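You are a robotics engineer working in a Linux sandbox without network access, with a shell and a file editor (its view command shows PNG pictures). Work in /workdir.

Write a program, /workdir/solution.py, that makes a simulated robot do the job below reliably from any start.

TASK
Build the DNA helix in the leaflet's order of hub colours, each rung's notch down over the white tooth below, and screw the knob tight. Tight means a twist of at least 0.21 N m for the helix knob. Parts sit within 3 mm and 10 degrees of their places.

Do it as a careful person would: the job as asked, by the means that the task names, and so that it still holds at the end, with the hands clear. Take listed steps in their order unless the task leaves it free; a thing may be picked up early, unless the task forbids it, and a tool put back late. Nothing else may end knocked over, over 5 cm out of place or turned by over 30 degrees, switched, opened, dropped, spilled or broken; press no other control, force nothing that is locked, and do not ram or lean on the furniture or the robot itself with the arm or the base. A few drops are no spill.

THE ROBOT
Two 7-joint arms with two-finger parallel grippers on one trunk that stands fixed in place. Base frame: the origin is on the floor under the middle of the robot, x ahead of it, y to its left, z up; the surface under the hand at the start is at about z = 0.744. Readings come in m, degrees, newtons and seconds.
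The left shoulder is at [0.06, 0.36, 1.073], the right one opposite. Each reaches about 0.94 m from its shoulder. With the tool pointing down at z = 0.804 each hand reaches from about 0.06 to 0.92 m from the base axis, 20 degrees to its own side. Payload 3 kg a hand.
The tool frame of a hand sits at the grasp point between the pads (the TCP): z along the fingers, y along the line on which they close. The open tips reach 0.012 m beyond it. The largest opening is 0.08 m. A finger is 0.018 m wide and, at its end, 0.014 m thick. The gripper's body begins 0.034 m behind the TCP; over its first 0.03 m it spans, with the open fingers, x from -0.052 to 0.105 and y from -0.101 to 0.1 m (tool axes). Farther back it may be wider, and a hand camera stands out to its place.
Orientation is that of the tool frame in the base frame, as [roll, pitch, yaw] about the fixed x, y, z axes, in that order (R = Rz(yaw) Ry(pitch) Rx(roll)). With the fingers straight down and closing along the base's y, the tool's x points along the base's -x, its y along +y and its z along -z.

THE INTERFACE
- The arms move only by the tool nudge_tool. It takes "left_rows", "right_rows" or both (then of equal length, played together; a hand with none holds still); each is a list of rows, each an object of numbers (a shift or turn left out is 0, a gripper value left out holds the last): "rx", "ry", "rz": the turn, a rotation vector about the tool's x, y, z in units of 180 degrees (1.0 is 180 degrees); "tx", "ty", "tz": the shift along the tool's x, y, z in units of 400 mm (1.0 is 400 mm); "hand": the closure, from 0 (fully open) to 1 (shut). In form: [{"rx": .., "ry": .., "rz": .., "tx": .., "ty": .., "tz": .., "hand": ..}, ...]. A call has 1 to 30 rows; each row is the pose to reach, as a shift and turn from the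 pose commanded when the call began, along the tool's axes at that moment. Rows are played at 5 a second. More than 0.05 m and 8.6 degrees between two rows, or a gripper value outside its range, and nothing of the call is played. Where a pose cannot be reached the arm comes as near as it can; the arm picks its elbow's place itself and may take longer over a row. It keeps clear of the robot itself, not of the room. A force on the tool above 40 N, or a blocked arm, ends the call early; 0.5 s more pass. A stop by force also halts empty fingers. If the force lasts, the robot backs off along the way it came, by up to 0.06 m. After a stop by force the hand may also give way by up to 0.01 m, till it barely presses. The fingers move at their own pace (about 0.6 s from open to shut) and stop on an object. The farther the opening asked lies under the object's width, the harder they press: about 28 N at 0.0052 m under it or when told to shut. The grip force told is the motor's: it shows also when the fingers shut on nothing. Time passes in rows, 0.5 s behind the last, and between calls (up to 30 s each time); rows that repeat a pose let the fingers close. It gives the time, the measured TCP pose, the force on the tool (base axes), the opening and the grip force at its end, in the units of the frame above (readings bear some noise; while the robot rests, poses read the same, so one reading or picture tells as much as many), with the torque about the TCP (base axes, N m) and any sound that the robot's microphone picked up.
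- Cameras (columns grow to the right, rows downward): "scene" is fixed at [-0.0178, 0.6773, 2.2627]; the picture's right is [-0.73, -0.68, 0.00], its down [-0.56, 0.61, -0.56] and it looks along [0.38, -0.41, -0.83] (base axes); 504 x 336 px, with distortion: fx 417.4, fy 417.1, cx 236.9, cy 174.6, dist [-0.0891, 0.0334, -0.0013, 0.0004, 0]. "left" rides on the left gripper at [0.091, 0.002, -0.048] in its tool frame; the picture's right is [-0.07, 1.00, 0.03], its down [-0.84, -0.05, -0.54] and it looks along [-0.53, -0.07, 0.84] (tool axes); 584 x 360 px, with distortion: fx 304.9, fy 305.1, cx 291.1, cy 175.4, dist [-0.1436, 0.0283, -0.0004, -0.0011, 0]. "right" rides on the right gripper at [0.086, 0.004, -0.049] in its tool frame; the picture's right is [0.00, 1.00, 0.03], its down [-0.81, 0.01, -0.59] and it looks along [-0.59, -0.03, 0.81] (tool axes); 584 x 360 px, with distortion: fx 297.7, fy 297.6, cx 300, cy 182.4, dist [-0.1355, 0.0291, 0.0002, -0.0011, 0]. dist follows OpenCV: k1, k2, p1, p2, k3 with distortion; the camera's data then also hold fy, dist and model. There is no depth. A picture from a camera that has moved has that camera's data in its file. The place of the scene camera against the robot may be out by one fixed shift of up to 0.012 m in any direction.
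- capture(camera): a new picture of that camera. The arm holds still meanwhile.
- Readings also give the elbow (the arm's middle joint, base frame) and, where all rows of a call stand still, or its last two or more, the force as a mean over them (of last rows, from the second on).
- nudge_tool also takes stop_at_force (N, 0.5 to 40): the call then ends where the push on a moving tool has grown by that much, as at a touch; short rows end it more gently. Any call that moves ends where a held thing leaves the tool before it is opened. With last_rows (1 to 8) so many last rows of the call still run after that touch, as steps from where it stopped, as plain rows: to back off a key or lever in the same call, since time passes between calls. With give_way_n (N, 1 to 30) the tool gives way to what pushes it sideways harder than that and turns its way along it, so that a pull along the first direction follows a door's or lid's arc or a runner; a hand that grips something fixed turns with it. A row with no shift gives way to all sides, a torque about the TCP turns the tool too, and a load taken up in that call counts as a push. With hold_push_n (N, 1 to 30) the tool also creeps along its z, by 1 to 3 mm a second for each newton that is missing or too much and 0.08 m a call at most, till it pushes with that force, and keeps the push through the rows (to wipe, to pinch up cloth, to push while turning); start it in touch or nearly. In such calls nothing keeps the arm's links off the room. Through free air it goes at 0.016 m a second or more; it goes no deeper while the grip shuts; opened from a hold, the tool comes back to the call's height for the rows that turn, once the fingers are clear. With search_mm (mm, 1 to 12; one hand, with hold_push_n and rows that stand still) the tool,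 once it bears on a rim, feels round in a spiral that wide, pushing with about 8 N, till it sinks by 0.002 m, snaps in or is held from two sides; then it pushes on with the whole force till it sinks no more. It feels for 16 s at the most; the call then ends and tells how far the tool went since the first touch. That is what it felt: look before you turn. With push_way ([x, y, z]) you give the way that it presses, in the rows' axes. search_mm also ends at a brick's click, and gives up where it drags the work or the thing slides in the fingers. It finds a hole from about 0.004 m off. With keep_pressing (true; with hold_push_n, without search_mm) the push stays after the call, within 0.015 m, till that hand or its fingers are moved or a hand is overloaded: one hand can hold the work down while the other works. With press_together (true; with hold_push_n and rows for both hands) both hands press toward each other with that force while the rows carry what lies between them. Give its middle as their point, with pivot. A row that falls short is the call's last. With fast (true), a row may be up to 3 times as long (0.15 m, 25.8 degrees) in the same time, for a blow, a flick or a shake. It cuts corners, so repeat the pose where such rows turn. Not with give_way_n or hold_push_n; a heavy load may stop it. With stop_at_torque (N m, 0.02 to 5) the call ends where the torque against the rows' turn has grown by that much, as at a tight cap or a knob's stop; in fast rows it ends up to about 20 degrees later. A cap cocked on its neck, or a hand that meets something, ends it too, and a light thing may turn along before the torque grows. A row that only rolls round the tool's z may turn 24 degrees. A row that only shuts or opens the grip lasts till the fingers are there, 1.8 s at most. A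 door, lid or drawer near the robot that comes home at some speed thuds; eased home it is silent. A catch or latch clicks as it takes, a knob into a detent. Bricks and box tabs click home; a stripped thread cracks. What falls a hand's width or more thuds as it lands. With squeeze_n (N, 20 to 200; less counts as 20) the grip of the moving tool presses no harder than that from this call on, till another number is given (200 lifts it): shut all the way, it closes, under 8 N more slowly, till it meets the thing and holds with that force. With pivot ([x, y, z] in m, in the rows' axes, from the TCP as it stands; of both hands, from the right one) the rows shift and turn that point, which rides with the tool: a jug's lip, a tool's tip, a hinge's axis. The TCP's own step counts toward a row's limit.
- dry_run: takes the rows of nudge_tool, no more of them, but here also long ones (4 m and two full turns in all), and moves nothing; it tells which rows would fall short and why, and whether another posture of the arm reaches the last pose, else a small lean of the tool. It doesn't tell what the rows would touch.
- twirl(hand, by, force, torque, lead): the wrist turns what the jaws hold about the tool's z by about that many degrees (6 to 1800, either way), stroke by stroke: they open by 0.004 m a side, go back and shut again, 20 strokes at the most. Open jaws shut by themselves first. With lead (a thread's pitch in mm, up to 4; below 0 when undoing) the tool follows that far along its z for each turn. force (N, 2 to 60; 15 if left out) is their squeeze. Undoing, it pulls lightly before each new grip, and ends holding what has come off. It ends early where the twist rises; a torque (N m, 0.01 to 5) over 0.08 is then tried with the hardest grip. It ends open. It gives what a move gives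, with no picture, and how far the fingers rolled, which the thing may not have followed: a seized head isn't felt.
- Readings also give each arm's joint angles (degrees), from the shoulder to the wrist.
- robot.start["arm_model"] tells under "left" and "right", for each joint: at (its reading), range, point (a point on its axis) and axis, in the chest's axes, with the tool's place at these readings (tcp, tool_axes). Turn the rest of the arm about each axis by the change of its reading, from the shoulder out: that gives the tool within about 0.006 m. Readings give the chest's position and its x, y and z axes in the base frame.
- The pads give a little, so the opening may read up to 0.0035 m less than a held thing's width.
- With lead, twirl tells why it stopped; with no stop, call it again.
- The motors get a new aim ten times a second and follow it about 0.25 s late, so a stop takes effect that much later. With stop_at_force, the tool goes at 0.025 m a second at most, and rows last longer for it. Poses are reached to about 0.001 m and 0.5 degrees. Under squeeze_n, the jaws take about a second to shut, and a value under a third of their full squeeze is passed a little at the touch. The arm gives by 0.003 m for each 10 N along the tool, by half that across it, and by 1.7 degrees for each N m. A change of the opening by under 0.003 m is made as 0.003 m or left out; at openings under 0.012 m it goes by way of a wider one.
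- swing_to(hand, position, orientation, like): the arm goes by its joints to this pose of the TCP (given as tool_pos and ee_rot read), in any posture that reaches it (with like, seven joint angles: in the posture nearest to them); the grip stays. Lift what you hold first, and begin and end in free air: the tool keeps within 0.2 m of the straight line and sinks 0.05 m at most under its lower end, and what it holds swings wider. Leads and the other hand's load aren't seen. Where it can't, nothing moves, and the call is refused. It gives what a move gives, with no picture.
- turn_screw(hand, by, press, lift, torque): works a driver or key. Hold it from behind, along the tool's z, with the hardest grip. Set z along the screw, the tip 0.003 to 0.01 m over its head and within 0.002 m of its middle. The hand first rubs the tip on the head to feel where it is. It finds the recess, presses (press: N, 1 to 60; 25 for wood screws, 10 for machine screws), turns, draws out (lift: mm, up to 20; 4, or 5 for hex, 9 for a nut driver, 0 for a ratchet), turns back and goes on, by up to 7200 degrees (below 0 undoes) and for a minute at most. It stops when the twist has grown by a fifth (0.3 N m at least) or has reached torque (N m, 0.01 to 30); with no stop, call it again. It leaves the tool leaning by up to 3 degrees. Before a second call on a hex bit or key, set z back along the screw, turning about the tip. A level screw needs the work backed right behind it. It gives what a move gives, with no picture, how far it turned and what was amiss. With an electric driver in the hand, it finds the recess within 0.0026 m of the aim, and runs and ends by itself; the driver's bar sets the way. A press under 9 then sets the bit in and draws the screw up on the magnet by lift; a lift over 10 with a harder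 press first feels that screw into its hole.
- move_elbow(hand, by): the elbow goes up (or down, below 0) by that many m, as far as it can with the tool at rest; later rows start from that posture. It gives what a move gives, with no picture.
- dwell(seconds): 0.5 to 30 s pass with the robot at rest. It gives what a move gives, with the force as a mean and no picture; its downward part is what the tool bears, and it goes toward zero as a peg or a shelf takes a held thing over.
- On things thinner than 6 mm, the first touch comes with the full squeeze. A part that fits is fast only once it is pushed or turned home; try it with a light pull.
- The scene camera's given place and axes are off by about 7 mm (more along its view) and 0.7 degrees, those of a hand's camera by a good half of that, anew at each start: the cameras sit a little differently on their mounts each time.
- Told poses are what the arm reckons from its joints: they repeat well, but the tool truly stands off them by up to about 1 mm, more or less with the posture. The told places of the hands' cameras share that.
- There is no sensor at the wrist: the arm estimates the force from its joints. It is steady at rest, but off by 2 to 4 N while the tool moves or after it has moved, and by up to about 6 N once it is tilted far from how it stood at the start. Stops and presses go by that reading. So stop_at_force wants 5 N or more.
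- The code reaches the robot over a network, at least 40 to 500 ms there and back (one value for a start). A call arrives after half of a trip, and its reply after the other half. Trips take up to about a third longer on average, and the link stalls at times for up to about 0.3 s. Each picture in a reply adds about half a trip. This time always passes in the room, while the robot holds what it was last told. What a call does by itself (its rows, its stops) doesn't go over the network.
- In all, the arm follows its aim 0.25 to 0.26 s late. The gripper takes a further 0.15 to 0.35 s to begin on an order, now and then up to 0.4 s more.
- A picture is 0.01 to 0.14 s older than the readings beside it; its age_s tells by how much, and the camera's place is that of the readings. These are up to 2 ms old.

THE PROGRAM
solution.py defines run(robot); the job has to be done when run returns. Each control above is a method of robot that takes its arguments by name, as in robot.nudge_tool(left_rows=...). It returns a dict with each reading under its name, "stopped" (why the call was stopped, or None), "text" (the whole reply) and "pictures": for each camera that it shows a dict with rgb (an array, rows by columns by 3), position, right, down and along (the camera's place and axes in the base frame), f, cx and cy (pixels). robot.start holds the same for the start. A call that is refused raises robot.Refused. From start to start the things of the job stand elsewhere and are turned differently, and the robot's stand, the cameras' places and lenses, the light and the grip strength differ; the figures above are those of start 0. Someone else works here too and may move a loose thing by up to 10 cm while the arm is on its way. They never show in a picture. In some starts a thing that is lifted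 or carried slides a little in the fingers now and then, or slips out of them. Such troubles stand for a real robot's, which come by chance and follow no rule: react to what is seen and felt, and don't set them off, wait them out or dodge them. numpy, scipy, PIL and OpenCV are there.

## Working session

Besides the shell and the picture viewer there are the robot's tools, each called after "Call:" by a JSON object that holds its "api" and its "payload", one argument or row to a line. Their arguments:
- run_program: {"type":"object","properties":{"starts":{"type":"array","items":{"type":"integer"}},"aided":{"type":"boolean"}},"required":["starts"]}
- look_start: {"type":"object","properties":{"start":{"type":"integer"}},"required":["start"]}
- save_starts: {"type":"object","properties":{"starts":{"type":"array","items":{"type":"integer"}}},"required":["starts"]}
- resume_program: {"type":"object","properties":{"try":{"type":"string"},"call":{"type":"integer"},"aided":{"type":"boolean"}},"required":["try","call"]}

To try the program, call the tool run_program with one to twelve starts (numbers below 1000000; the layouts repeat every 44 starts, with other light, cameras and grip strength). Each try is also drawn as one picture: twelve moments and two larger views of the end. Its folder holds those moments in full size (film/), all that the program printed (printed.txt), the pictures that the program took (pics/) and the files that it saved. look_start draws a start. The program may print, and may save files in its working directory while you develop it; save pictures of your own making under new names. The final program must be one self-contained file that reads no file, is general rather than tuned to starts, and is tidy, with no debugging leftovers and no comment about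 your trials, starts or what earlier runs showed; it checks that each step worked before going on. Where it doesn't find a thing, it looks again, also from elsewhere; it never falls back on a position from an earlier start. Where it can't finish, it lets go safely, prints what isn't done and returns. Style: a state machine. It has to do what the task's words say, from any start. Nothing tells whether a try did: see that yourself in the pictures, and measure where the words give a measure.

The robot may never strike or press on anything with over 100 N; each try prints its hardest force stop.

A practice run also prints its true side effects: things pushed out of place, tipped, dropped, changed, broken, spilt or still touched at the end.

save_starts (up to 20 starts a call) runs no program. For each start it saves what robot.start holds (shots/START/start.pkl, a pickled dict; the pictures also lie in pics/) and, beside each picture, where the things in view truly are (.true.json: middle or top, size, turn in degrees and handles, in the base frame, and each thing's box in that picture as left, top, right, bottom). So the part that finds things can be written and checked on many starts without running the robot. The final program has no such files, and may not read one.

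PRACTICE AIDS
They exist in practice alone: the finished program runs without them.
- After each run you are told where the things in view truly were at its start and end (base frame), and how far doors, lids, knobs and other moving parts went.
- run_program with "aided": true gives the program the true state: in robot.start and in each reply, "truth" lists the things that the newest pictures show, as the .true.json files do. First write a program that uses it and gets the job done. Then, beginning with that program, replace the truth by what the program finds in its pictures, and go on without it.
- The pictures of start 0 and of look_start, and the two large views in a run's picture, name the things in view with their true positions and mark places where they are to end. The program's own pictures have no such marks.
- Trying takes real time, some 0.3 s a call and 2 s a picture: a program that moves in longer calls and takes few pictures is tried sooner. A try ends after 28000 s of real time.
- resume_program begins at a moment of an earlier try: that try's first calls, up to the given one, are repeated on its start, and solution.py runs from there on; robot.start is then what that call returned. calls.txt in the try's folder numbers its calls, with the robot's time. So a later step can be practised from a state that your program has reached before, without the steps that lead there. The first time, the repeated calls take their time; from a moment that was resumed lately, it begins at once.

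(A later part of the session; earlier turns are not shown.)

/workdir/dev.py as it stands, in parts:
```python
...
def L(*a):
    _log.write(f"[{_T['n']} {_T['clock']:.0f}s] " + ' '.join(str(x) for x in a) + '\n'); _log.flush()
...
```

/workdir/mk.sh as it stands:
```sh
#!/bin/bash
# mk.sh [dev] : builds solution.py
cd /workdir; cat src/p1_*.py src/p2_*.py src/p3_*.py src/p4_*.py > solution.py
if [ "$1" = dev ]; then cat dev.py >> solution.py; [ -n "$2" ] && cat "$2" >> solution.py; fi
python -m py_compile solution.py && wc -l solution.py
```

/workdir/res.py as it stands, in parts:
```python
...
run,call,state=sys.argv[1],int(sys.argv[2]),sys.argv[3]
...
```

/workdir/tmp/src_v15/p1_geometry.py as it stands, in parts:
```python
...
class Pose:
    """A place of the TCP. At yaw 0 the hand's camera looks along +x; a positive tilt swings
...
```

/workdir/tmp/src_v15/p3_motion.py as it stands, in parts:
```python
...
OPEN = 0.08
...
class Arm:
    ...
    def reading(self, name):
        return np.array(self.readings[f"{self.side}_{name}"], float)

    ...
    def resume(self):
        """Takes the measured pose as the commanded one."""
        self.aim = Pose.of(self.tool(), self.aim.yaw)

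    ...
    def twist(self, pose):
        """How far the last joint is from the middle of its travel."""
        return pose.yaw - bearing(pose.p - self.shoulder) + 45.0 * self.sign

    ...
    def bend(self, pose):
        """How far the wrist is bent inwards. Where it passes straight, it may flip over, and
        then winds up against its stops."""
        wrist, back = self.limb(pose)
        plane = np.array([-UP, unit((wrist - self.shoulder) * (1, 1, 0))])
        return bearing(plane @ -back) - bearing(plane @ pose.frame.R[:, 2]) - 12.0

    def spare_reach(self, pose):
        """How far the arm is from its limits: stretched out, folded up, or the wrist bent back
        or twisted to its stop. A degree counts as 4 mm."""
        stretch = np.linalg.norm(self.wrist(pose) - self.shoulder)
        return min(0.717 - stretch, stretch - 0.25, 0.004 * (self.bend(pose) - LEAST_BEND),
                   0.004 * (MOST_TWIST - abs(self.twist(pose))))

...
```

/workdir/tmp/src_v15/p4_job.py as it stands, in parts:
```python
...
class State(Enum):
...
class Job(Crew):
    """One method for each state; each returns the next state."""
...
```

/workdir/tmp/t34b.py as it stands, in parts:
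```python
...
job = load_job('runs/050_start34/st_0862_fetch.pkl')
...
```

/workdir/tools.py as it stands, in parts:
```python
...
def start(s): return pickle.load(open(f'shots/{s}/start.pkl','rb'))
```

Call:
{"api": "resume_program", "payload": {
  "try": "054_start7860",
  "call": 1,
  "aided": true
}}

```text
start 7860: the program ran to its end; ended at 471 s after 276 calls; force stops 0; side effects: none; picture: runs/055_start7860/film.png
truly, at the start (base frame, m): helix stand middle [0.712, 0.026, 0.831], turned 97.0 degrees; helix rung middle [0.656, 0.196, 0.749], turned -78.0 degrees; helix rung middle [0.745, 0.198, 0.749], turned -33.0 degrees; helix rung middle [0.861, -0.169, 0.749], turned 105.0 degrees; helix rung middle [0.777, -0.311, 0.749], turned -90.0 degrees; helix rung middle [0.701, 0.339, 0.749], turned 81.0 degrees; helix rung middle [0.571, 0.117, 0.745], turned 116.0 degrees; helix rung middle [0.611, 0.357, 0.749], turned -72.0 degrees; helix rung middle [0.788, -0.162, 0.749], turned 100.0 degrees; helix rung middle [0.724, -0.181, 0.749], turned 111.0 degrees; helix rung middle [0.713, -0.318, 0.749], turned 83.0 degrees; helix knob middle [0.853, -0.34, 0.75], turned 6.0 degrees; left rung tray middle [0.704, 0.276, 0.744], turned -81.0 degrees; right rung tray middle [0.79, -0.237, 0.744], turned -88.0 degrees; helix leaflet middle [1.008, 0.065, 0.869], turned -81.0 degrees
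truly, at the end (base frame, m): helix stand middle [0.712, 0.026, 0.831], turned 97.0 degrees; helix rung middle [0.656, 0.196, 0.749], turned -78.0 degrees; helix rung middle [0.745, 0.198, 0.749], turned -33.0 degrees; helix rung middle [0.861, -0.169, 0.749], turned 105.0 degrees; helix rung middle [0.777, -0.311, 0.749], turned -90.0 degrees; helix rung middle [0.701, 0.339, 0.749], turned 81.0 degrees; helix rung middle [0.571, 0.117, 0.745], turned 116.0 degrees; helix rung middle [0.571, -0.05, 0.745], turned -73.0 degrees; helix rung middle [0.713, 0.026, 0.786], turned 134.0 degrees; helix rung middle [0.712, 0.025, 0.771], turned 98.0 degrees; helix rung middle [0.713, -0.318, 0.749], turned 83.0 degrees; helix knob middle [0.853, -0.34, 0.75], turned 6.0 degrees; right rung tray middle [0.79, -0.237, 0.744], turned -88.0 degrees; left rung tray middle [0.704, 0.276, 0.744], turned -81.0 degrees; helix leaflet middle [1.008, 0.065, 0.869], turned -81.0 degrees
[89] The leaflet's order: red, blue, green, yellow, yellow, red, green, blue, red, yellow
**options)
  File "solution.py", line 2585, in _call
    if _T['clock'] > 470: raise _Halt()
                          ^^^^^^^^^^^^^
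<run_path>._Halt

calls 276 clock 471.0
```

```bash
cd /workdir && ./mk.sh; grep -n "" runs/055_start7860/log.txt | awk -F'[][ ]' '$2>=178' | cut -c1-230 | grep -v " fit " | head -130
```

```text
2466 solution.py
207:[178 293s]   capture right 46
208:[179 296s]     nudge r 9 {} [0.7026, -0.0401, 0.9018] [179.9, 10.1, -79.8] F [-0.6, -1.3, -0.4] T [0.12, -0.14, -0.05] op 0.0799 J [0, 44, 31, 87, -14, 52, -69]  
209:[180 297s]     move_ r 0 {'hand': 'right', 'by': 0.3} [0.7025, -0.0401, 0.9021] [179.9, 10.1, -79.9] F [-1.4, -0.6, -0.8] T [0.13, -0.27, -0.08] op 0.0799 J [4, 42, 26, 87, -9, 52, -71]  
210:[181 298s]     nudge r 1 {} [0.7025, -0.0401, 0.9019] [179.9, 10.1, -79.9] F [-1.4, -0.6, -0.9] T [0.12, -0.28, -0.06] op 0.0799 J [4, 42, 26, 87, -9, 52, -71]  
211:[182 298s]   capture right 47
212:[182 298s] threaded red 6 0.67 1085 (array([-0.3,  0.4, -1.2]), array([1.6, 0.1, 1. ])) true [0.712, 0.025, 0.771] yaw 98.0 tilt 0 z [0.762, 0.781] goal yaw 96.0
213:[182 298s] found_threaded Thing(p=array([0.7121, 0.0248, 0.7611]), yaw=np.float64(96.99300622365368), colour='red', lean=0.0, roll=0.0) 0.6755543520983506
214:[182 298s] STATE fetch level 1
215:[183 303s]     nudge r 13 {} [0.7778, -0.1438, 0.8647] [179.6, -8.3, -164.9] F [-0.7, -0.8, -0.5] T [0.05, -0.12, -0.11] op 0.0799 J [15, 57, 3, 58, -2, 73, 2]  
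216:[184 304s]     nudge r 1 {} [0.7778, -0.1437, 0.8645] [179.7, -8.2, -164.8] F [-0.5, -0.8, -0.6] T [0.05, -0.1, -0.11] op 0.0799 J [15, 57, 3, 58, -2, 72, 2]  
217:[185 304s]   capture right 48
218:[185 304s] close blue [ 0.7879 -0.1623  0.7403] 100.7 0 0 true [0.788, -0.162, 0.749] yaw 100.0 tilt 0 z [0.74, 0.759]
219:[186 306s]     nudge r 1 {} [0.7778, -0.1437, 0.8645] [179.7, -8.3, -164.8] F [-0.7, -0.8, -0.7] T [0.05, -0.11, -0.1] op 0.0277 J [15, 57, 3, 58, -2, 72, 2]  
220:[187 307s]     nudge r 1 {} [0.7778, -0.1437, 0.8645] [179.7, -8.3, -164.8] F [-0.6, -0.7, -0.7] T [0.05, -0.1, -0.1] op 0.0277 J [15, 57, 3, 58, -2, 72, 2]  
221:[188 311s]     nudge r 13 {} [0.7936, -0.1927, 0.8038] [-180.0, 0.1, -79.4] F [0.1, -0.3, 0.9] T [0.13, -0.04, -0.01] op 0.0277 J [2, 58, 16, 70, -17, 54, -80]  
222:[189 312s]     nudge r 1 {} [0.7936, -0.1925, 0.8038] [-180.0, 0.1, -79.5] F [0.1, -0.4, 0.8] T [0.13, -0.03, -0.01] op 0.0277 J [2, 58, 16, 70, -17, 54, -80]  
223:[190 312s]   capture right 49
225:[191 313s]     nudge r 3 {} [0.7931, -0.1922, 0.7796] [-180.0, 0.1, -79.5] F [-0.2, -0.7, 0.5] T [0.12, -0.2, 0.04] op 0.0277 J [2, 61, 16, 70, -18, 52, -80]  
226:[192 316s]     nudge r 10 {'stop_at_force': 8.0} [0.7938, -0.1924, 0.7535] [-180.0, 0.1, -79.5] F [-0.4, -0.8, -0.2] T [0.2, -0.31, -0.01] op 0.0277 J [2, 64, 16, 67, -18, 51, -80]  
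227:[193 318s]     nudge r 1 {} [0.7937, -0.1924, 0.7536] [-180.0, 0.1, -79.5] F [-0.5, -0.8, -0.1] T [0.2, -0.31, 0.0] op 0.0112 J [2, 64, 16, 67, -18, 51, -80]  
228:[194 318s]     nudge r 1 {} [0.7937, -0.1924, 0.7536] [-180.0, 0.1, -79.5] F [-0.4, -0.8, 0.1] T [0.2, -0.32, 0.0] op 0.0112 J [2, 64, 16, 67, -18, 51, -80]  
229:[195 321s]     nudge r 8 {} [0.7934, -0.1923, 0.8289] [-180.0, 0.1, -79.5] F [0.0, -0.9, -1.1] T [0.08, -0.15, -0.17] op 0.0112 J [1, 55, 17, 71, -17, 56, -80]  
230:[195 321s] pick True right w 0.0114 tilt 0.0 op 0.028 cost 0.0 true [0.787, -0.162, 0.825] yaw 101.0 tilt 0 z [0.815, 0.834]
231:[196 324s]     nudge r 13 {} [0.6076, -0.0835, 0.8253] [-179.8, 0.1, 8.7] F [0.7, -0.5, 0.2] T [0.2, -0.14, -0.08] op 0.0112 J [-8, 39, 36, 111, -34, 41, -140]  
232:[197 326s]     move_ r 0 {'hand': 'right', 'by': 0.3} [0.6077, -0.0836, 0.8255] [-179.8, 0.1, 8.6] F [0.5, -0.5, -0.6] T [0.08, -0.25, -0.01] op 0.0112 J [8, 34, 19, 112, -17, 37, -151]  
233:[198 328s]     nudge r 6 {} [0.6075, -0.0836, 0.7656] [-179.8, 0.1, 8.6] F [1.0, -1.9, 0.2] T [0.15, -0.16, 0.08] op 0.0112 J [10, 41, 16, 110, -20, 31, -149]  
234:[199 331s]     nudge r 12 {'stop_at_force': 6.0} [0.6074, -0.0832, 0.7503] [-179.8, 0.1, 8.6] F [-0.1, -0.9, 0.2] T [0.16, -0.26, 0.03] op 0.0112 J [10, 43, 16, 110, -21, 30, -148]  
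235:[200 332s]     nudge r 1 {} [0.6075, -0.0832, 0.7504] [-179.8, 0.1, 8.6] F [0.0, -1.0, 0.8] T [0.17, -0.24, 0.03] op 0.0284 J [10, 43, 16, 110, -21, 30, -148]  
236:[201 333s]     nudge r 1 {} [0.6075, -0.0833, 0.7503] [-179.8, 0.1, 8.6] F [-0.1, -1.0, 0.7] T [0.16, -0.25, 0.03] op 0.0284 J [10, 43, 16, 110, -21, 30, -148]  
237:[202 335s]     nudge r 6 {} [0.6079, -0.0836, 0.8008] [-179.8, 0.1, 8.6] F [0.1, -0.5, -0.8] T [0.11, -0.16, -0.18] op 0.0284 J [8, 37, 18, 112, -19, 34, -149]  
238:[202 335s] STATE fetch level 1
239:[203 341s]     nudge r 23 {} [0.5636, -0.0729, 0.8611] [179.9, -7.8, -152.6] F [0.5, -0.4, 0.2] T [0.05, -0.17, -0.09] op 0.0284 J [41, 26, -11, 114, 7, 48, -3]  
240:[204 343s]     nudge r 1 {} [0.5636, -0.0729, 0.8611] [179.9, -7.9, -152.6] F [0.4, -0.5, 0.3] T [0.07, -0.18, -0.09] op 0.0795 J [41, 26, -11, 114, 7, 48, -3]  
241:[205 344s]     nudge r 1 {} [0.5636, -0.0729, 0.8611] [179.9, -7.9, -152.6] F [0.5, -0.4, 0.3] T [0.07, -0.17, -0.1] op 0.0795 J [41, 26, -11, 114, 7, 48, -3]  
242:[206 345s]     nudge r 1 {} [0.5636, -0.0729, 0.8611] [179.9, -7.9, -152.6] F [0.4, -0.5, 0.3] T [0.06, -0.18, -0.09] op 0.0795 J [41, 26, -11, 114, 7, 48, -3]  
243:[207 345s]   capture right 50
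244:[207 345s] close blue [ 0.5769 -0.0872  0.7363] -172.8 0 0 true [0.577, -0.087, 0.745] yaw -171.0 tilt 0 z [0.736, 0.755]
245:[208 349s]     nudge r 13 {} [0.3797, -0.4495, 1.0669] [179.7, -0.2, 179.9] F [0.7, -1.3, -0.3] T [0.24, -0.05, -0.06] op 0.0795 J [14, -44, -27, 155, -20, 67, 2]  
246:[209 350s]     nudge l 1 {} [0.3804, 0.4495, 1.0672] [179.9, 0.0, -179.8] F [0.6, 2.0, -0.2] T [-0.32, 0.16, -0.03] op 0.0261 J [-3, -40, -12, 155, -8, 64, -8]  
247:[210 351s]     nudge l 1 {} [0.3804, 0.4495, 1.0672] [179.9, 0.0, -179.8] F [0.7, 2.1, -0.2] T [-0.33, 0.16, -0.03] op 0.0261 J [-3, -40, -12, 155, -8, 64, -8]  
248:[211 356s]     nudge l 19 {} [0.5418, -0.0918, 0.8024] [-179.9, 26.9, -172.9] F [0.3, 1.2, 1.5] T [-0.21, 0.13, -0.08] op 0.0261 J [30, 40, 16, 107, -67, 33, 105]  
249:[212 357s]     nudge l 1 {} [0.5421, -0.0917, 0.8023] [180.0, 26.9, -172.9] F [-0.2, 1.2, 1.5] T [-0.24, 0.09, -0.07] op 0.0261 J [30, 40, 16, 107, -66, 33, 105]  
250:[213 357s]   capture left 51
252:[214 359s]     nudge l 3 {} [0.5423, -0.0913, 0.7786] [180.0, 26.9, -172.9] F [0.1, 1.8, 1.5] T [-0.34, 0.25, -0.15] op 0.0261 J [31, 43, 14, 105, -69, 32, 107]  
253:[215 362s]     nudge l 10 {'stop_at_force': 8.0} [0.5422, -0.0914, 0.7524] [180.0, 26.9, -172.9] F [0.3, 1.7, 1.6] T [-0.21, 0.29, -0.08] op 0.0261 J [32, 46, 13, 103, -71, 30, 109]  
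254:[216 363s]     nudge l 1 {} [0.5422, -0.0913, 0.7525] [180.0, 26.9, -172.9] F [0.4, 1.7, 1.7] T [-0.21, 0.3, -0.08] op 0.0116 J [32, 46, 13, 103, -71, 30, 109]  
255:[217 364s]     nudge l 1 {} [0.5422, -0.0913, 0.7525] [180.0, 26.9, -172.9] F [0.3, 1.8, 1.6] T [-0.21, 0.29, -0.08] op 0.0116 J [32, 46, 13, 103, -71, 30, 109]  
256:[218 366s]     nudge l 8 {} [0.5418, -0.0917, 0.8277] [180.0, 26.9, -172.9] F [0.2, 1.7, 0.2] T [-0.46, 0.3, -0.31] op 0.0116 J [29, 37, 17, 108, -64, 34, 102]  
257:[218 366s] pick True left w 0.0114 tilt 27.0 op 0.026 cost 0.0 true [0.577, -0.087, 0.821] yaw -173.0 tilt 0 z [0.811, 0.83]
258:[218 366s] STATE align level 1
259:[219 370s]     nudge l 14 {} [0.6878, 0.0502, 0.9721] [179.8, 26.8, 133.6] F [0.4, 1.0, 1.9] T [-0.14, 0.37, 0.05] op 0.0116 J [-22, 35, 50, 109, -34, 25, -1]  
260:[220 372s]     move_ l 0 {'hand': 'left', 'by': 0.3} [0.6883, 0.051, 0.9714] [179.8, 26.8, 133.6] F [0.5, -0.5, 2.0] T [0.02, 0.13, 0.02] op 0.0116 J [-1, 26, 28, 111, -3, 21, -22]  
261:[221 373s]     nudge l 4 {} [0.6883, 0.0508, 0.9517] [179.9, 26.8, 133.6] F [0.6, 0.6, 1.4] T [-0.04, 0.12, 0.0] op 0.0116 J [0, 28, 27, 111, -4, 19, -21]  
262:[222 376s]     nudge r 11 {} [0.5207, -0.1134, 1.0792] [179.9, 32.0, -136.7] F [-1.0, -2.9, 0.2] T [0.13, -0.3, 0.0] op 0.0795 J [56, -17, -29, 146, 3, 19, -20]  
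263:[223 377s]     move_ r 0 {'hand': 'right', 'by': 0.3} [0.5208, -0.1138, 1.0792] [179.9, 32.0, -136.7] F [-0.9, -2.8, 0.2] T [0.13, -0.27, -0.01] op 0.0795 J [56, -17, -29, 146, 3, 19, -20]  
264:[224 378s]     nudge r 1 {} [0.5208, -0.1137, 1.0792] [179.9, 32.0, -136.7] F [-0.8, -2.7, 0.3] T [0.12, -0.27, 0.0] op 0.0795 J [56, -17, -29, 146, 3, 19, -20]  
265:[225 378s]   capture right 52
267:[225 378s] rod [-0.6349  0.7726  0.    ] -0.4
268:[226 380s]     nudge l 1 {} [0.6885, 0.0515, 0.9515] [179.9, 26.8, 133.6] F [-0.4, 0.1, 1.3] T [0.01, 0.0, -0.03] op 0.0116 J [0, 28, 27, 111, -4, 19, -21]  
269:[227 380s]   capture left 53
270:[227 380s] rod [ 0.7422  0.6702 -0.    ] -0.4
271:[227 380s] STATE thread level 1
272:[228 381s]     nudge l 2 {} [0.6878, 0.0498, 0.9517] [179.9, 26.8, 133.6] F [-0.1, 0.3, 1.8] T [-0.01, 0.09, -0.12] op 0.0116 J [0, 28, 27, 111, -4, 19, -21]  
273:[229 386s]     nudge l 18 {'stop_at_force': 6.0} [0.6877, 0.0502, 0.9314] [179.9, 26.8, 133.6] F [0.3, 0.6, 2.4] T [0.0, 0.2, 0.07] op 0.0116 J [1, 30, 26, 111, -5, 16, -21]  
274:[229 386s] feel_in 33 True [0. 0.]
275:[230 386s]     nudge r 1 {} [0.5207, -0.1141, 1.0794] [179.9, 32.0, -136.7] F [-0.8, -2.7, 0.3] T [0.11, -0.25, -0.02] op 0.0795 J [56, -18, -29, 146, 3, 19, -20]  
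276:[231 386s]   capture right 54
278:[232 388s]     nudge l 2 {} [0.6877, 0.0503, 0.9315] [179.9, 26.8, 133.6] F [0.3, 0.7, 2.3] T [-0.01, 0.2, 0.07] op 0.0116 J [1, 30, 26, 111, -5, 16, -21]  
279:[233 389s]     nudge l 2 {} [0.6877, 0.0503, 0.9315] [179.9, 26.8, 133.6] F [0.4, 0.8, 2.4] T [-0.01, 0.2, 0.06] op 0.0116 J [1, 30, 26, 111, -5, 16, -21]  
280:[234 392s]     nudge l 9 {'stop_at_force': 6.0} [0.6879, 0.0502, 0.9226] [179.9, 26.8, 133.6] F [0.8, 1.4, 2.4] T [-0.11, 0.12, -0.11] op 0.0116 J [1, 31, 25, 111, -6, 16, -21]  
281:[234 392s] feel_in 11 True [0. 0.]
282:[235 398s]     nudge l 26 {'stop_at_force': 8.0} [0.6884, 0.0502, 0.8023] [179.9, 26.8, 133.6] F [-0.3, 2.1, 1.8] T [-0.25, 0.11, -0.07] op 0.0116 J [7, 45, 19, 108, -9, 5, -20]  
283:[236 401s]     nudge l 10 {'stop_at_force': 6.0} [0.6886, 0.0505, 0.7939] [179.9, 26.8, 133.6] F [-0.6, 2.3, 1.9] T [-0.31, 0.13, 0.03] op 0.0116 J [7, 46, 18, 107, -9, 4, -20]  
284:[237 402s]     nudge l 1 {} [0.6887, 0.0506, 0.7939] [179.8, 26.8, 133.6] F [-0.7, 2.4, 2.2] T [-0.31, 0.13, 0.03] op 0.0264 J [7, 46, 18, 107, -9, 4, -20]  
285:[238 403s]     nudge l 1 {} [0.6887, 0.0506, 0.7939] [179.9, 26.8, 133.6] F [-0.7, 2.5, 2.2] T [-0.32, 0.13, 0.03] op 0.0264 J [7, 46, 18, 107, -9, 4, -20]  
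286:[239 405s]     nudge l 8 {} [0.6653, 0.0751, 0.8607] [179.9, 26.8, 133.6] F [-0.2, 1.7, 1.1] T [-0.22, 0.14, 0.1] op 0.0264 J [0, 34, 24, 118, -8, 6, -22]  
287:[239 405s] STATE check_rung level 1
288:[240 407s]     nudge l 1 {} [0.6653, 0.075, 0.8607] [179.9, 26.8, 133.6] F [-0.3, 1.8, 1.0] T [-0.23, 0.14, 0.1] op 0.0799 J [0, 34, 24, 118, -8, 6, -22]  
289:[241 408s]     nudge l 1 {} [0.6653, 0.075, 0.8607] [179.9, 26.8, 133.6] F [-0.3, 1.8, 1.1] T [-0.23, 0.14, 0.1] op 0.0799 J [0, 34, 24, 118, -8, 6, -22]  
290:[242 409s]     nudge l 1 {} [0.6653, 0.075, 0.8607] [179.9, 26.8, 133.6] F [-0.2, 1.7, 1.1] T [-0.22, 0.14, 0.1] op 0.0799 J [0, 34, 24, 118, -8, 6, -22]  
291:[243 409s]   capture left 55
292:[243 409s] threaded blue 1 0.6 127 (array([-0. , -0. ,  0.4]), array([ 0.2, -0.2,  2. ])) true [0.713, 0.026, 0.786] yaw 134.0 tilt 0 z [0.777, 0.796] goal yaw 133.6
293:[243 409s] STATE fetch level 2
294:[244 413s]     nudge l 9 {} [0.6172, 0.3667, 0.8633] [-179.8, -7.6, 179.5] F [0.7, 1.8, 0.9] T [-0.23, 0.22, -0.18] op 0.0799 J [-4, 23, 3, 120, -2, 45, 0]  
295:[245 414s]     nudge l 1 {} [0.6171, 0.3669, 0.8634] [-179.8, -7.6, 179.4] F [0.5, 1.8, 1.0] T [-0.22, 0.19, -0.19] op 0.0799 J [-4, 22, 3, 120, -2, 45, 0]  
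296:[246 414s]   capture left 56
297:[246 414s] close green [0.6113 0.3564 0.7403] -72.4 0 0 true [0.611, 0.357, 0.749] yaw -72.0 tilt 0 z [0.74, 0.759]
298:[247 418s]     nudge r 11 {} [0.3794, -0.4494, 1.0664] [179.9, -0.1, 179.6] F [0.4, -1.7, -0.4] T [0.14, -0.07, -0.06] op 0.0795 J [14, -44, -27, 155, -20, 67, 2]  
299:[248 419s]     nudge l 1 {} [0.6172, 0.367, 0.8633] [-179.6, -8.0, 179.4] F [1.9, 2.0, 1.6] T [-0.26, 0.24, -0.2] op 0.0277 J [-4, 23, 3, 119, -2, 46, 0]  
300:[249 420s]     nudge l 1 {} [0.6173, 0.367, 0.8633] [-179.6, -8.0, 179.4] F [2.0, 2.0, 1.6] T [-0.27, 0.26, -0.2] op 0.0277 J [-4, 23, 3, 119, -2, 46, 0]  
301:[250 423s]     nudge l 11 {} [0.6208, 0.3256, 0.8031] [-179.9, 0.1, 107.4] F [1.2, 2.1, 1.7] T [-0.45, 0.17, -0.1] op 0.0277 J [-12, 29, 15, 124, -15, 29, -59]  
302:[251 424s]     nudge l 2 {} [0.6208, 0.3257, 0.8031] [-179.9, 0.1, 107.5] F [1.2, 2.2, 1.7] T [-0.45, 0.18, -0.1] op 0.0277 J [-12, 29, 15, 124, -15, 29, -59]  
303:[252 426s]     nudge l 2 {} [0.6204, 0.3267, 0.8032] [-179.9, 0.1, 107.5] F [1.4, 1.9, 1.4] T [-0.43, 0.21, -0.05] op 0.0277 J [-12, 29, 15, 124, -15, 29, -59]  
304:[253 427s]     nudge l 1 {} [0.6204, 0.3267, 0.8032] [-179.9, 0.1, 107.5] F [1.4, 1.9, 1.4] T [-0.43, 0.2, -0.04] op 0.0277 J [-12, 29, 15, 124, -15, 29, -59]  
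305:[254 427s]   capture left 57
307:[255 428s]     nudge l 3 {} [0.6202, 0.3277, 0.7797] [-179.9, 0.1, 107.5] F [0.4, 1.8, 1.6] T [-0.14, 0.31, 0.05] op 0.0277 J [-12, 32, 14, 123, -16, 26, -58]  
308:[256 430s]     nudge l 2 {} [0.6202, 0.3276, 0.7799] [-179.9, 0.1, 107.5] F [0.5, 1.6, 1.7] T [-0.12, 0.32, 0.05] op 0.0277 J [-12, 32, 14, 123, -16, 26, -58]  
309:[257 431s]     nudge l 2 {} [0.6212, 0.3263, 0.779] [-179.9, 0.1, 107.5] F [0.6, 1.6, 1.8] T [-0.11, 0.36, 0.08] op 0.0277 J [-11, 33, 14, 123, -16, 26, -58]  
310:[258 433s]     nudge l 10 {'stop_at_force': 8.0} [0.6215, 0.3262, 0.7533] [179.6, 0.1, 107.5] F [-0.7, 1.8, 0.6] T [-0.27, 0.1, -0.13] op 0.0277 J [-10, 36, 12, 122, -18, 23, -56]  
311:[259 435s]     nudge l 1 {} [0.6215, 0.3263, 0.7533] [179.6, 0.1, 107.5] F [-0.6, 1.8, 0.8] T [-0.26, 0.1, -0.13] op 0.0112 J [-10, 36, 12, 122, -18, 23, -56]  
312:[260 436s]     nudge l 1 {} [0.6215, 0.3263, 0.7533] [179.6, 0.1, 107.5] F [-0.7, 1.8, 0.5] T [-0.28, 0.09, -0.13] op 0.0112 J [-10, 36, 12, 122, -18, 23, -56]  
313:[261 438s]     nudge l 8 {} [0.621, 0.326, 0.8285] [179.6, 0.1, 107.5] F [0.5, 1.2, -0.2] T [-0.23, 0.4, -0.21] op 0.0112 J [-13, 26, 16, 124, -14, 31, -60]  
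314:[261 438s] pick True left w 0.0114 tilt 0.0 op 0.028 cost 0.0 true [0.611, 0.356, 0.825] yaw -72.0 tilt 0 z [0.815, 0.834]
315:[262 443s]     nudge l 21 {} [0.5794, -0.0807, 0.8229] [179.9, -0.2, 106.2] F [1.0, 2.0, 0.1] T [-0.38, 0.22, -0.24] op 0.0112 J [24, 44, 19, 95, -19, 45, -22]  
316:[263 445s]     nudge l 6 {} [0.5798, -0.0802, 0.763] [179.9, -0.2, 106.2] F [0.5, 1.5, -0.2] T [-0.18, 0.01, 0.08] op 0.0112 J [25, 50, 17, 93, -21, 40, -21]  
317:[264 448s]     nudge l 12 {'stop_at_force': 6.0} [0.5799, -0.0805, 0.7491] [179.9, -0.2, 106.2] F [-0.3, 1.3, 3.4] T [-0.09, -0.04, 0.04] op 0.0112 J [26, 52, 16, 92, -21, 39, -21]  
318:[265 450s]     nudge l 1 {} [0.5798, -0.0804, 0.7484] [179.9, -0.3, 106.2] F [-0.5, 1.8, 2.2] T [-0.13, -0.01, -0.01] op 0.0284 J [26, 52, 16, 92, -21, 39, -21]  
319:[266 451s]     nudge l 1 {} [0.5798, -0.0806, 0.7484] [179.9, -0.2, 106.2] F [-0.2, 1.7, 1.9] T [-0.12, -0.01, -0.01] op 0.0284 J [26, 52, 16, 92, -21, 39, -21]  
320:[267 453s]     nudge l 6 {} [0.5795, -0.0802, 0.798] [179.8, -0.2, 106.2] F [1.2, 0.5, -0.4] T [-0.12, 0.31, -0.21] op 0.0284 J [24, 46, 18, 94, -20, 43, -22]  
321:[267 453s] STATE fetch level 2
322:[268 458s]     nudge l 17 {} [0.3792, 0.449, 1.0658] [179.8, 0.3, -180.0] F [1.3, 1.2, 0.3] T [-0.04, 0.13, -0.23] op 0.0284 J [-13, -40, -2, 156, -2, 63, -14]  
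323:[269 461s]     nudge r 15 {} [0.5561, -0.0342, 0.8609] [179.9, -8.1, -148.9] F [0.3, -1.3, -0.7] T [0.16, -0.21, -0.04] op 0.0795 J [44, 28, -11, 111, 8, 49, -3]  
324:[270 462s]     nudge r 1 {} [0.556, -0.034, 0.861] [179.8, -7.9, -149.0] F [0.6, -1.2, -0.4] T [0.12, -0.19, -0.02] op 0.0795 J [44, 28, -11, 111, 8, 49, -3]  
325:[271 462s]   capture right 58
326:[271 462s] close green [ 0.5709 -0.05    0.7363] -72.9 0 0 true [0.571, -0.05, 0.745] yaw -73.0 tilt 0 z [0.736, 0.755]
327:[272 464s]     nudge r 1 {} [0.556, -0.034, 0.861] [179.9, -8.0, -149.0] F [0.6, -1.2, -0.4] T [0.12, -0.19, -0.02] op 0.0264 J [44, 28, -11, 111, 8, 49, -3]  
328:[273 465s]     nudge r 1 {} [0.556, -0.034, 0.861] [179.8, -8.0, -149.0] F [0.7, -1.1, -0.4] T [0.11, -0.18, -0.02] op 0.0264 J [44, 28, -11, 111, 8, 49, -3]  
329:[274 469s]     nudge r 13 {} [0.5814, -0.0827, 0.8039] [179.9, 27.3, -73.1] F [-0.3, -1.0, -0.2] T [0.22, -0.21, -0.09] op 0.0264 J [-4, 36, 28, 118, 23, 30, -108]  
330:[275 470s]     nudge r 2 {} [0.5814, -0.0827, 0.8039] [179.9, 27.3, -73.2] F [-0.3, -0.9, -0.3] T [0.22, -0.22, -0.09] op 0.0264 J [-4, 36, 28, 118, 23, 30, -108]  
331:[276 471s]     move_ r 0 {'hand': 'right', 'by': 0.3} [0.5812, -0.0822, 0.8031] [179.9, 27.3, -73.2] F [-0.3, -0.1, 0.2] T [0.05, -0.2, -0.02] op 0.0264 J [4, 34, 20, 118, 32, 32, -113]  
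332:[276 471s] Traceback (most recent call last):
366:[276 471s] END cpu 35 MB 238
```

```bash
cd /workdir && ls; ls -t tmp/*.py | head -30; grep -l "base64\|b64" *.py *.sh tmp/*.py | head
```

```text
__pycache__
base.py
dev.py
e1.py
ed.py
ev.sh
jam.py
lg.py
lp.sh
mk.sh
mont.py
off.py
pics
res.py
runs
sh.sh
shots
sj.sh
solution.py
src
start0
summ.py
tmp
tools.py
up.py
vt.py
tmp/stop470.py
tmp/solution_v15.py
tmp/d34.py
tmp/carry.py
tmp/ends.py
tmp/t41.py
tmp/solution_v14.py
tmp/solution_v13.py
tmp/ed14.py
tmp/tq2.py
tmp/tq.py
tmp/extra.py
tmp/t34b.py
tmp/ed13.py
tmp/ortho.py
tmp/t34.py
tmp/t22.py
tmp/standviews.py
tmp/knobtest.py
tmp/rungwalls.py
tmp/knobplans.py
tmp/firstlast.py
tmp/win.py
tmp/solution_v11.py
tmp/g10.py
tmp/g9.py
tmp/e52.py
tmp/g8.py
tmp/g7.py
tmp/e51.py
```

```bash
cd /workdir && cat res.py; ls runs/055_start7860/st_*; cat runs/054_start7860/pics/260_right.json | head -40
```

```text
# res.py RUN CALL STATE [extra.py]: builds a dev solution.py that goes on from a pickled state
import sys,subprocess,glob
run,call,state=sys.argv[1],int(sys.argv[2]),sys.argv[3]
import os; at=int(os.environ.get("AT",call)); f=glob.glob(f"/workdir/runs/{run}*/st_{call:04d}_{state}.pkl")[0]; call=at
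blob=open(f,'rb').read()
src=open('/workdir/off.py').read(); dec=src[src.index('def _dec'):src.index('def load_job')]
code=dec+f'''
_BLOB={blob!r}
def _resumed(robot):
    d = pickle.loads(_BLOB); _T['n'] = {call}; _T['truth'] = d['truth']
    arms = [Arm.__new__(Arm), Arm.__new__(Arm)]; readings = dict(d['readings']); readings.update({{k: v for k, v in robot.start.items() if k.startswith(('left_', 'right_', 'chest'))}})
    for a, s in zip(arms, d['arms']):
        a.failed_poses = []; a.__dict__.update({{k: _dec(v, arms) for k, v in s.items()}}); a.readings = readings; a.robot = robot
    real = Crew.__init__; Crew.__init__ = lambda s, r: None
    job = Job(robot); Crew.__init__ = real; job.missed_at = []; job.lost_at = None; job.false_starts = 0
    job.__dict__.update({{k: _dec(v, arms) for k, v in d['job'].items()}}); job.arms = arms
    return job
def _go(job): job.run(State['{state.upper()}'])
def _run(robot): _go(_resumed(robot))
'''
if len(sys.argv)>4: code+=open(sys.argv[4]).read()
open('/workdir/tmp/extra.py','w').write(code)
subprocess.run(['/workdir/mk.sh','dev','/workdir/tmp/extra.py'])
print(f.split('/')[3],call)
runs/055_start7860/st_0002_survey.pkl
runs/055_start7860/st_0014_calibrate.pkl
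runs/055_start7860/st_0069_survey.pkl
runs/055_start7860/st_0082_read.pkl
runs/055_start7860/st_0089_survey.pkl
runs/055_start7860/st_0101_measure_stand.pkl
runs/055_start7860/st_0120_fetch.pkl
runs/055_start7860/st_0137_align.pkl
runs/055_start7860/st_0147_thread.pkl
runs/055_start7860/st_0159_check_rung.pkl
runs/055_start7860/st_0182_fetch.pkl
runs/055_start7860/st_0202_fetch.pkl
runs/055_start7860/st_0218_align.pkl
runs/055_start7860/st_0227_thread.pkl
runs/055_start7860/st_0239_check_rung.pkl
runs/055_start7860/st_0243_fetch.pkl
runs/055_start7860/st_0267_fetch.pkl
{"position": [0.8301, -0.0971, 0.8709], "right": [-0.7465, -0.656, -0.111], "down": [-0.3771, 0.2797, 0.8829], "along": [-0.5483, 0.701, -0.4561], "f": 310.0, "cx": 293.8, "cy": 177.0, "fy": 310.5, "dist": [-0.1729, 0.031, -0.0009, -0.0003, 0], "model": "radial", "age_s": 0.044}
```

```bash
cd /workdir && cat > tmp/r7860.py <<'EOF'
class _Halt(Exception): pass
_real_survey = Job.survey
def _sv(self): raise _Halt()
Job.survey = _sv
def _go(job):
    l, r = job.arms
    r.aim = Pose(np.zeros(3), 130.0); l.aim = Pose(np.zeros(3), -110.0)
    for a in job.arms:
        a.resume(); a.opening = OPEN; L(a.side, a.aim, a.reading('joint angles'), a.bend(a.aim), a.twist(a.aim), a.spare_reach(a.aim))
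    pickle.dump({k: v for k, v in job.arms[0].robot.start.items() if k != 'pictures'}, open('start.pkl', 'wb'))
    job.placer = r; job.led_home = False
    job.run(State.CHECK_RUNG)
EOF
AT=224 python3 res.py 055_start7860 239 check_rung tmp/r7860.py
```

```text
2616 solution.py
055_start7860 224
```

Call:
{"api": "resume_program", "payload": {
  "try": "054_start7860",
  "call": 224,
  "aided": true
}}

```text
start 7860: the program ran to its end; ended at 444 s after 53 calls; force stops 0; side effects: none; picture: runs/056_start7860/film.png
truly, at the start (base frame, m): helix stand middle [0.712, 0.026, 0.831], turned 97.0 degrees; helix rung middle [0.656, 0.196, 0.749], turned -78.0 degrees; helix rung middle [0.745, 0.198, 0.749], turned -33.0 degrees; helix rung middle [0.861, -0.169, 0.749], turned 105.0 degrees; helix rung middle [0.777, -0.311, 0.749], turned -90.0 degrees; helix rung middle [0.701, 0.339, 0.749], turned 81.0 degrees; helix rung middle [0.571, 0.117, 0.745], turned 116.0 degrees; helix rung middle [0.611, 0.357, 0.749], turned -72.0 degrees; helix rung middle [0.788, -0.162, 0.749], turned 100.0 degrees; helix rung middle [0.724, -0.181, 0.749], turned 111.0 degrees; helix rung middle [0.713, -0.318, 0.749], turned 83.0 degrees; helix knob middle [0.853, -0.34, 0.75], turned 6.0 degrees; left rung tray middle [0.704, 0.276, 0.744], turned -81.0 degrees; right rung tray middle [0.79, -0.237, 0.744], turned -88.0 degrees; helix leaflet middle [1.008, 0.065, 0.869], turned -81.0 degrees
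truly, at the end (base frame, m): helix stand middle [0.779, -0.019, 0.839], turned 103.0 degrees; helix rung middle [0.656, 0.196, 0.749], turned -78.0 degrees; helix rung middle [0.745, 0.198, 0.749], turned -33.0 degrees; helix rung middle [0.861, -0.169, 0.749], turned 105.0 degrees; helix rung middle [0.777, -0.311, 0.749], turned -90.0 degrees; helix rung middle [0.701, 0.339, 0.749], turned 81.0 degrees; helix rung middle [0.571, 0.117, 0.745], turned 116.0 degrees; helix rung middle [0.611, 0.357, 0.749], turned -72.0 degrees; helix rung middle [0.779, -0.025, 0.794], turned 135.0 degrees; helix rung middle [0.779, -0.028, 0.78], turned 100.0 degrees; helix rung middle [0.713, -0.318, 0.749], turned 83.0 degrees; helix knob middle [0.853, -0.34, 0.75], turned 6.0 degrees
[242] CHECK_RUNG: the right arm does not get to [ 0.754 -0.038  1.066]
[263] RECOVER: the right arm does not get to [ 0.755 -0.04   1.066]
elf, state.name.lower())()
  File "solution.py", line 2607, in _sv
    def _sv(self): raise _Halt()
                   ^^^^^^^^^^^^^
<run_path>._Halt

calls 277 clock 443.4
```

```bash
cd /workdir && ./mk.sh; cut -c1-330 runs/056_start7860/log.txt | grep -v "^  \|^Trace" | head -120
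```

```text
2466 solution.py
[224 0s] left Pose(p=array([0.7706, 0.1586, 1.0499]), yaw=np.float64(-106.99999999999994), tilt=np.float64(31.799999999999994), roll=np.float64(0.200000000000013)) [  14.1   41.3  -10.    63.8   38.1   83.7 -107.9] 79.70978358790511 -46.17607906797846 0.03821226128850008
[224 0s] right Pose(p=array([ 0.7592, -0.0291,  0.8689]), yaw=np.float64(132.7), tilt=np.float64(27.399999999999988), roll=np.float64(-0.6999999999999946)) [  24.4   77.   -22.    25.8   46.2   91.8 -119.7] 85.25237108063195 62.373905711992734 -0.001230880901146203
[224 0s] STATE check_rung level 1
[225 373s]     nudge r 20 {} [0.7541, -0.0367, 0.8726] [-179.7, 26.5, -49.7] F [2.3, -6.4, 2.7] T [0.63, -0.17, -0.33] op 0.0799 J [20, 88, -39, 6, 64, 98, -112]  
[226 374s]     nudge r 2 {} [0.7541, -0.0366, 0.8726] [-179.7, 26.6, -49.7] F [2.3, -6.2, 2.7] T [0.65, -0.19, -0.34] op 0.0799 J [20, 88, -39, 6, 64, 98, -112]  
[227 377s]     move_ r 0 {'hand': 'right', 'by': 0.3} [0.7543, -0.0365, 0.8717] [-179.8, 26.5, -49.8] F [2.7, -4.1, 3.1] T [0.41, -0.08, -0.25] op 0.0799 J [20, 93, -137, 6, 162, 102, -111]  
[228 378s]     nudge r 19 {} [0.7535, -0.0367, 0.8719] [-180.0, 26.5, -49.8] F [2.8, -1.8, 1.7] T [0.32, -0.06, -0.18] op 0.0799 J [20, 93, -137, 6, 162, 102, -111]  
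[229 379s]     nudge r 2 {} [0.7535, -0.0368, 0.8719] [-180.0, 26.5, -49.8] F [2.8, -1.7, 1.9] T [0.31, -0.07, -0.18] op 0.0799 J [20, 93, -137, 6, 162, 102, -111]  
[230 380s]     move_ r 0 {'hand': 'right', 'by': 0.3} [0.7535, -0.0368, 0.8719] [-180.0, 26.5, -49.8] F [2.9, -1.7, 2.0] T [0.3, -0.06, -0.18] op 0.0799 J [20, 93, -137, 6, 162, 102, -111]  
[231 381s]     nudge r 19 {} [0.7532, -0.0376, 0.8716] [179.8, 26.6, -50.3] F [3.1, -3.2, 3.2] T [0.38, -0.06, -0.12] op 0.0799 J [20, 92, -133, 6, 158, 102, -111]  
[232 382s]     nudge r 2 {} [0.7532, -0.0376, 0.8716] [179.8, 26.7, -50.3] F [3.1, -2.7, 3.0] T [0.35, -0.04, -0.1] op 0.0799 J [20, 92, -133, 6, 158, 102, -110]  
[233 384s]     move_ r 0 {'hand': 'right', 'by': 0.3} [0.7535, -0.0376, 0.8715] [179.8, 26.7, -50.3] F [3.1, -2.8, 2.7] T [0.34, -0.05, -0.09] op 0.0799 J [20, 93, -137, 6, 162, 102, -110]  
[234 385s]     nudge r 6 {} [0.7552, -0.0367, 0.879] [-179.7, 26.4, -50.0] F [1.9, -4.8, 0.0] T [0.44, 0.03, -0.28] op 0.0799 J [20, 92, -137, 6, 161, 102, -110]  
[235 386s]     nudge r 2 {} [0.7552, -0.0366, 0.8789] [-179.6, 26.4, -50.0] F [1.9, -5.0, 0.1] T [0.44, 0.05, -0.29] op 0.0799 J [20, 92, -136, 6, 161, 102, -110]  
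[236 387s]     move_ r 0 {'hand': 'right', 'by': 0.3} [0.7552, -0.0366, 0.8789] [-179.6, 26.4, -50.0] F [1.8, -4.8, 0.1] T [0.42, 0.04, -0.28] op 0.0799 J [20, 92, -136, 6, 161, 102, -110]  
[237 388s]     nudge r 6 {} [0.7555, -0.0356, 0.8835] [-179.2, 26.4, -49.4] F [1.1, -3.1, -1.9] T [0.3, 0.05, -0.3] op 0.0799 J [20, 92, -136, 6, 161, 102, -111]  
[238 389s]     nudge r 2 {} [0.7556, -0.0356, 0.8835] [-179.2, 26.4, -49.4] F [0.9, -3.8, -1.0] T [0.34, 0.02, -0.31] op 0.0799 J [20, 92, -136, 6, 161, 102, -111]  
[239 390s]     move_ r 0 {'hand': 'right', 'by': 0.3} [0.7556, -0.0356, 0.8835] [-179.1, 26.4, -49.4] F [1.2, -3.9, -0.8] T [0.35, 0.02, -0.3] op 0.0799 J [20, 92, -136, 6, 161, 102, -111]  
[240 391s]     nudge r 6 {} [0.7569, -0.036, 0.8871] [-179.3, 26.4, -49.4] F [0.7, -4.0, -2.4] T [0.33, 0.08, -0.32] op 0.0799 J [21, 92, -136, 7, 161, 103, -111]  
[241 392s]     nudge r 2 {} [0.7569, -0.036, 0.8871] [-179.2, 26.4, -49.4] F [0.6, -4.0, -2.4] T [0.32, 0.09, -0.32] op 0.0799 J [21, 92, -136, 7, 161, 103, -111]  
[242 393s]     move_ r 0 {'hand': 'right', 'by': 0.3} [0.7569, -0.036, 0.8871] [-179.2, 26.4, -49.4] F [0.7, -4.1, -2.3] T [0.34, 0.09, -0.34] op 0.0799 J [21, 92, -136, 7, 161, 103, -111]  
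[242 393s] PRINT CHECK_RUNG: the right arm does not get to [ 0.754 -0.038  1.066]
[242 393s] STATE recover level 1
[243 394s]     nudge l 2 {'stop_at_force': 8.0} [0.7706, 0.1585, 1.0499] [179.8, 31.8, 73.0] F [-0.6, 1.3, 0.8] T [-0.09, -0.14, -0.15] op 0.0799 J [14, 41, -10, 64, 38, 84, -108]  
[244 399s]     nudge r 17 {'stop_at_force': 8.0} [0.7569, -0.035, 0.9631] [-178.8, 26.0, -49.2] F [-0.4, -0.1, -1.0] T [0.17, -0.19, -0.15] op 0.0799 J [24, 85, -111, 11, 134, 109, -111]  
[245 403s]     nudge l 16 {} [0.3796, 0.45, 1.067] [-180.0, 0.1, -179.7] F [1.6, 0.9, 1.6] T [-0.07, 0.17, 0.06] op 0.0799 J [-3, -40, -12, 156, -9, 64, -8]  
[246 404s]     nudge r 19 {} [0.7547, -0.0397, 0.9643] [-179.2, 26.0, -50.5] F [-0.1, -1.1, -0.1] T [0.2, -0.14, 0.01] op 0.0799 J [22, 84, -106, 7, 130, 107, -109]  
[247 405s]     nudge r 2 {} [0.7545, -0.0389, 0.9643] [-179.2, 26.1, -50.5] F [0.4, -1.3, -0.1] T [0.36, -0.09, 0.03] op 0.0799 J [22, 84, -106, 7, 130, 107, -109]  
[248 406s]     move_ r 0 {'hand': 'right', 'by': 0.3} [0.7545, -0.0389, 0.9643] [-179.2, 26.1, -50.5] F [0.3, -1.3, -0.1] T [0.35, -0.09, 0.01] op 0.0799 J [22, 84, -106, 7, 130, 107, -109]  
[249 408s]     nudge r 19 {} [0.7545, -0.039, 0.9644] [-179.2, 26.1, -51.0] F [-0.4, -0.6, -0.5] T [0.22, -0.14, 0.04] op 0.0799 J [21, 84, -102, 6, 127, 107, -108]  
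[250 409s]     nudge r 2 {} [0.7544, -0.039, 0.9643] [-179.2, 26.1, -51.0] F [-0.3, -0.8, -0.4] T [0.24, -0.15, 0.03] op 0.0799 J [21, 84, -102, 6, 127, 107, -108]  
[251 410s]     move_ r 0 {'hand': 'right', 'by': 0.3} [0.7544, -0.0391, 0.9643] [-179.2, 26.1, -51.0] F [0.3, -0.4, -0.1] T [0.23, -0.02, 0.03] op 0.0799 J [20, 85, -129, 6, 154, 107, -107]  
[252 411s]     nudge r 19 {} [0.7549, -0.0403, 0.9646] [-179.2, 26.1, -51.0] F [-0.2, 0.0, -0.3] T [0.19, -0.08, 0.0] op 0.0799 J [20, 85, -129, 6, 154, 108, -108]  
[253 412s]     nudge r 2 {} [0.7548, -0.0402, 0.9644] [-179.2, 26.1, -51.0] F [-0.2, 0.0, -0.2] T [0.18, -0.08, 0.01] op 0.0799 J [20, 85, -129, 6, 154, 108, -108]  
[254 414s]     move_ r 0 {'hand': 'right', 'by': 0.3} [0.7548, -0.04, 0.9647] [-179.2, 26.1, -51.0] F [-0.7, 0.1, -0.5] T [0.17, -0.16, -0.06] op 0.0799 J [20, 85, -134, 6, 159, 108, -107]  
[255 415s]     nudge r 4 {} [0.7562, -0.0393, 0.9759] [-178.2, 25.7, -50.5] F [0.0, -1.0, -0.4] T [0.29, -0.05, 0.03] op 0.0799 J [20, 84, -130, 6, 155, 108, -108]  
[256 416s]     nudge r 2 {} [0.7564, -0.0394, 0.9762] [-178.2, 25.7, -50.5] F [0.2, -1.0, -0.5] T [0.3, -0.03, 0.04] op 0.0799 J [20, 84, -130, 6, 155, 108, -108]  
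[257 417s]     move_ r 0 {'hand': 'right', 'by': 0.3} [0.7561, -0.0392, 0.9761] [-178.2, 25.7, -50.5] F [0.3, -1.3, -0.6] T [0.34, -0.07, 0.01] op 0.0799 J [20, 84, -135, 6, 160, 108, -107]  
[258 418s]     nudge r 4 {} [0.7575, -0.0386, 0.9861] [-177.4, 25.5, -50.2] F [-0.6, -0.4, -0.4] T [0.2, -0.26, 0.0] op 0.0799 J [20, 84, -130, 6, 155, 107, -108]  
[259 419s]     nudge r 2 {} [0.7577, -0.0387, 0.9861] [-177.4, 25.5, -50.2] F [-0.4, -0.8, -0.7] T [0.25, -0.26, -0.01] op 0.0799 J [20, 84, -130, 6, 155, 107, -108]  
[260 420s]     move_ r 0 {'hand': 'right', 'by': 0.3} [0.7577, -0.0387, 0.986] [-177.3, 25.5, -50.2] F [-0.8, -0.7, -0.5] T [0.18, -0.3, -0.02] op 0.0799 J [20, 84, -135, 6, 160, 107, -107]  
[261 421s]     nudge r 4 {} [0.7591, -0.0383, 0.9954] [-176.6, 25.2, -49.8] F [-0.3, -1.1, -0.1] T [0.25, -0.27, -0.19] op 0.0799 J [20, 83, -131, 7, 155, 107, -108]  
[262 422s]     nudge r 2 {} [0.7592, -0.0382, 0.9956] [-176.6, 25.2, -49.8] F [-0.2, -1.2, -0.1] T [0.26, -0.27, -0.2] op 0.0799 J [20, 83, -131, 7, 155, 107, -108]  
[263 424s]     move_ r 0 {'hand': 'right', 'by': 0.3} [0.7591, -0.0382, 0.9955] [-176.5, 25.2, -49.8] F [-0.5, -0.7, -0.1] T [0.17, -0.33, -0.07] op 0.0799 J [20, 83, -136, 6, 161, 107, -107]  
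[263 424s] PRINT RECOVER: the right arm does not get to [ 0.755 -0.04   1.066]
[263 424s] STATE recover level 1
[264 425s]     nudge l 2 {'stop_at_force': 8.0} [0.3795, 0.4495, 1.0672] [180.0, 0.0, -179.8] F [1.8, 2.0, 1.4] T [-0.2, 0.18, -0.09] op 0.0799 J [-3, -40, -12, 156, -9, 64, -8]  
[265 426s]     nudge r 2 {'stop_at_force': 8.0} [0.7591, -0.0382, 0.9956] [-176.5, 25.2, -49.8] F [-0.6, -0.7, 0.0] T [0.16, -0.33, -0.07] op 0.0799 J [20, 83, -136, 6, 161, 107, -107]  
[266 427s]     nudge r 19 {} [0.7595, -0.039, 0.9965] [-176.5, 25.2, -49.8] F [-0.5, -0.4, -0.2] T [0.13, -0.26, -0.03] op 0.0799 J [20, 83, -136, 7, 161, 108, -107]  
[267 428s]     nudge r 2 {} [0.7595, -0.0391, 0.9964] [-176.6, 25.2, -49.8] F [-0.3, -0.3, -0.3] T [0.13, -0.25, -0.02] op 0.0799 J [20, 83, -136, 7, 161, 108, -107]  
[268 429s]     move_ r 0 {'hand': 'right', 'by': 0.3} [0.7595, -0.039, 0.9964] [-176.6, 25.2, -49.8] F [-0.4, -0.4, -0.4] T [0.14, -0.25, -0.03] op 0.0799 J [20, 83, -136, 7, 161, 108, -107]  
[269 430s]     nudge r 19 {} [0.7594, -0.0391, 0.9963] [-176.5, 25.2, -49.8] F [-0.5, -0.6, -0.3] T [0.12, -0.22, -0.03] op 0.0799 J [20, 83, -134, 6, 159, 108, -107]  
[270 431s]     nudge r 2 {} [0.7595, -0.0391, 0.9964] [-176.5, 25.2, -49.8] F [-0.5, -0.5, -0.3] T [0.11, -0.22, -0.03] op 0.0799 J [20, 83, -134, 6, 159, 108, -107]  
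[271 432s]     move_ r 0 {'hand': 'right', 'by': 0.3} [0.7594, -0.0391, 0.9964] [-176.5, 25.2, -49.8] F [-0.4, -0.9, -0.7] T [0.15, -0.12, -0.08] op 0.0799 J [20, 83, -139, 6, 164, 108, -107]  
[272 434s]     nudge r 19 {} [0.7588, -0.0404, 0.9964] [-176.9, 25.0, -50.4] F [-0.1, -0.8, -0.1] T [0.22, -0.09, -0.16] op 0.0799 J [20, 83, -139, 6, 163, 108, -107]  
[273 435s]     nudge r 2 {} [0.7588, -0.0404, 0.9967] [-176.9, 25.0, -50.4] F [-0.1, -0.9, 0.0] T [0.26, -0.1, -0.15] op 0.0799 J [20, 83, -139, 6, 163, 108, -107]  
[274 436s]     move_ r 0 {'hand': 'right', 'by': 0.3} [0.7587, -0.0404, 0.9967] [-176.9, 25.0, -50.4] F [0.0, -1.0, -0.2] T [0.26, -0.09, -0.14] op 0.0799 J [20, 83, -139, 6, 163, 108, -107]  
[275 437s]     nudge r 3 {} [0.7609, -0.0397, 1.009] [-175.9, 24.7, -49.9] F [-0.7, -1.2, 0.0] T [0.21, -0.21, -0.02] op 0.0799 J [20, 82, -133, 7, 158, 108, -107]  
[276 442s]     swing r 0 {'hand': 'right', 'position': [0.38, -0.45, 1.0663], 'orientation': [180.0, 0.0, 180.0], 'like': [np.float64(-15.708637829015748), -30.0, 0.0, 150.0, 0.0, 60.0, np.float64(-15.708637829015748)]} [0.3799, -0.4502, 1.0662] [179.9, 0.0, 179.8] F [0.7, -1.4, -1.4] T [0.27, -0.12, 0.05] op 0.0799 J [-15, -39,
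[276 442s] UNTANGLE right
[277 443s]     nudge r 2 {} [0.38, -0.45, 1.0661] [-179.9, 0.0, -179.8] F [0.6, -0.8, -0.4] T [0.19, -0.17, 0.08] op 0.0799 J [-15, -39, -1, 156, 0, 64, -15]  
[277 443s] Traceback (most recent call last):
<run_path>._Halt

[277 443s] END cpu 0 MB 98
```

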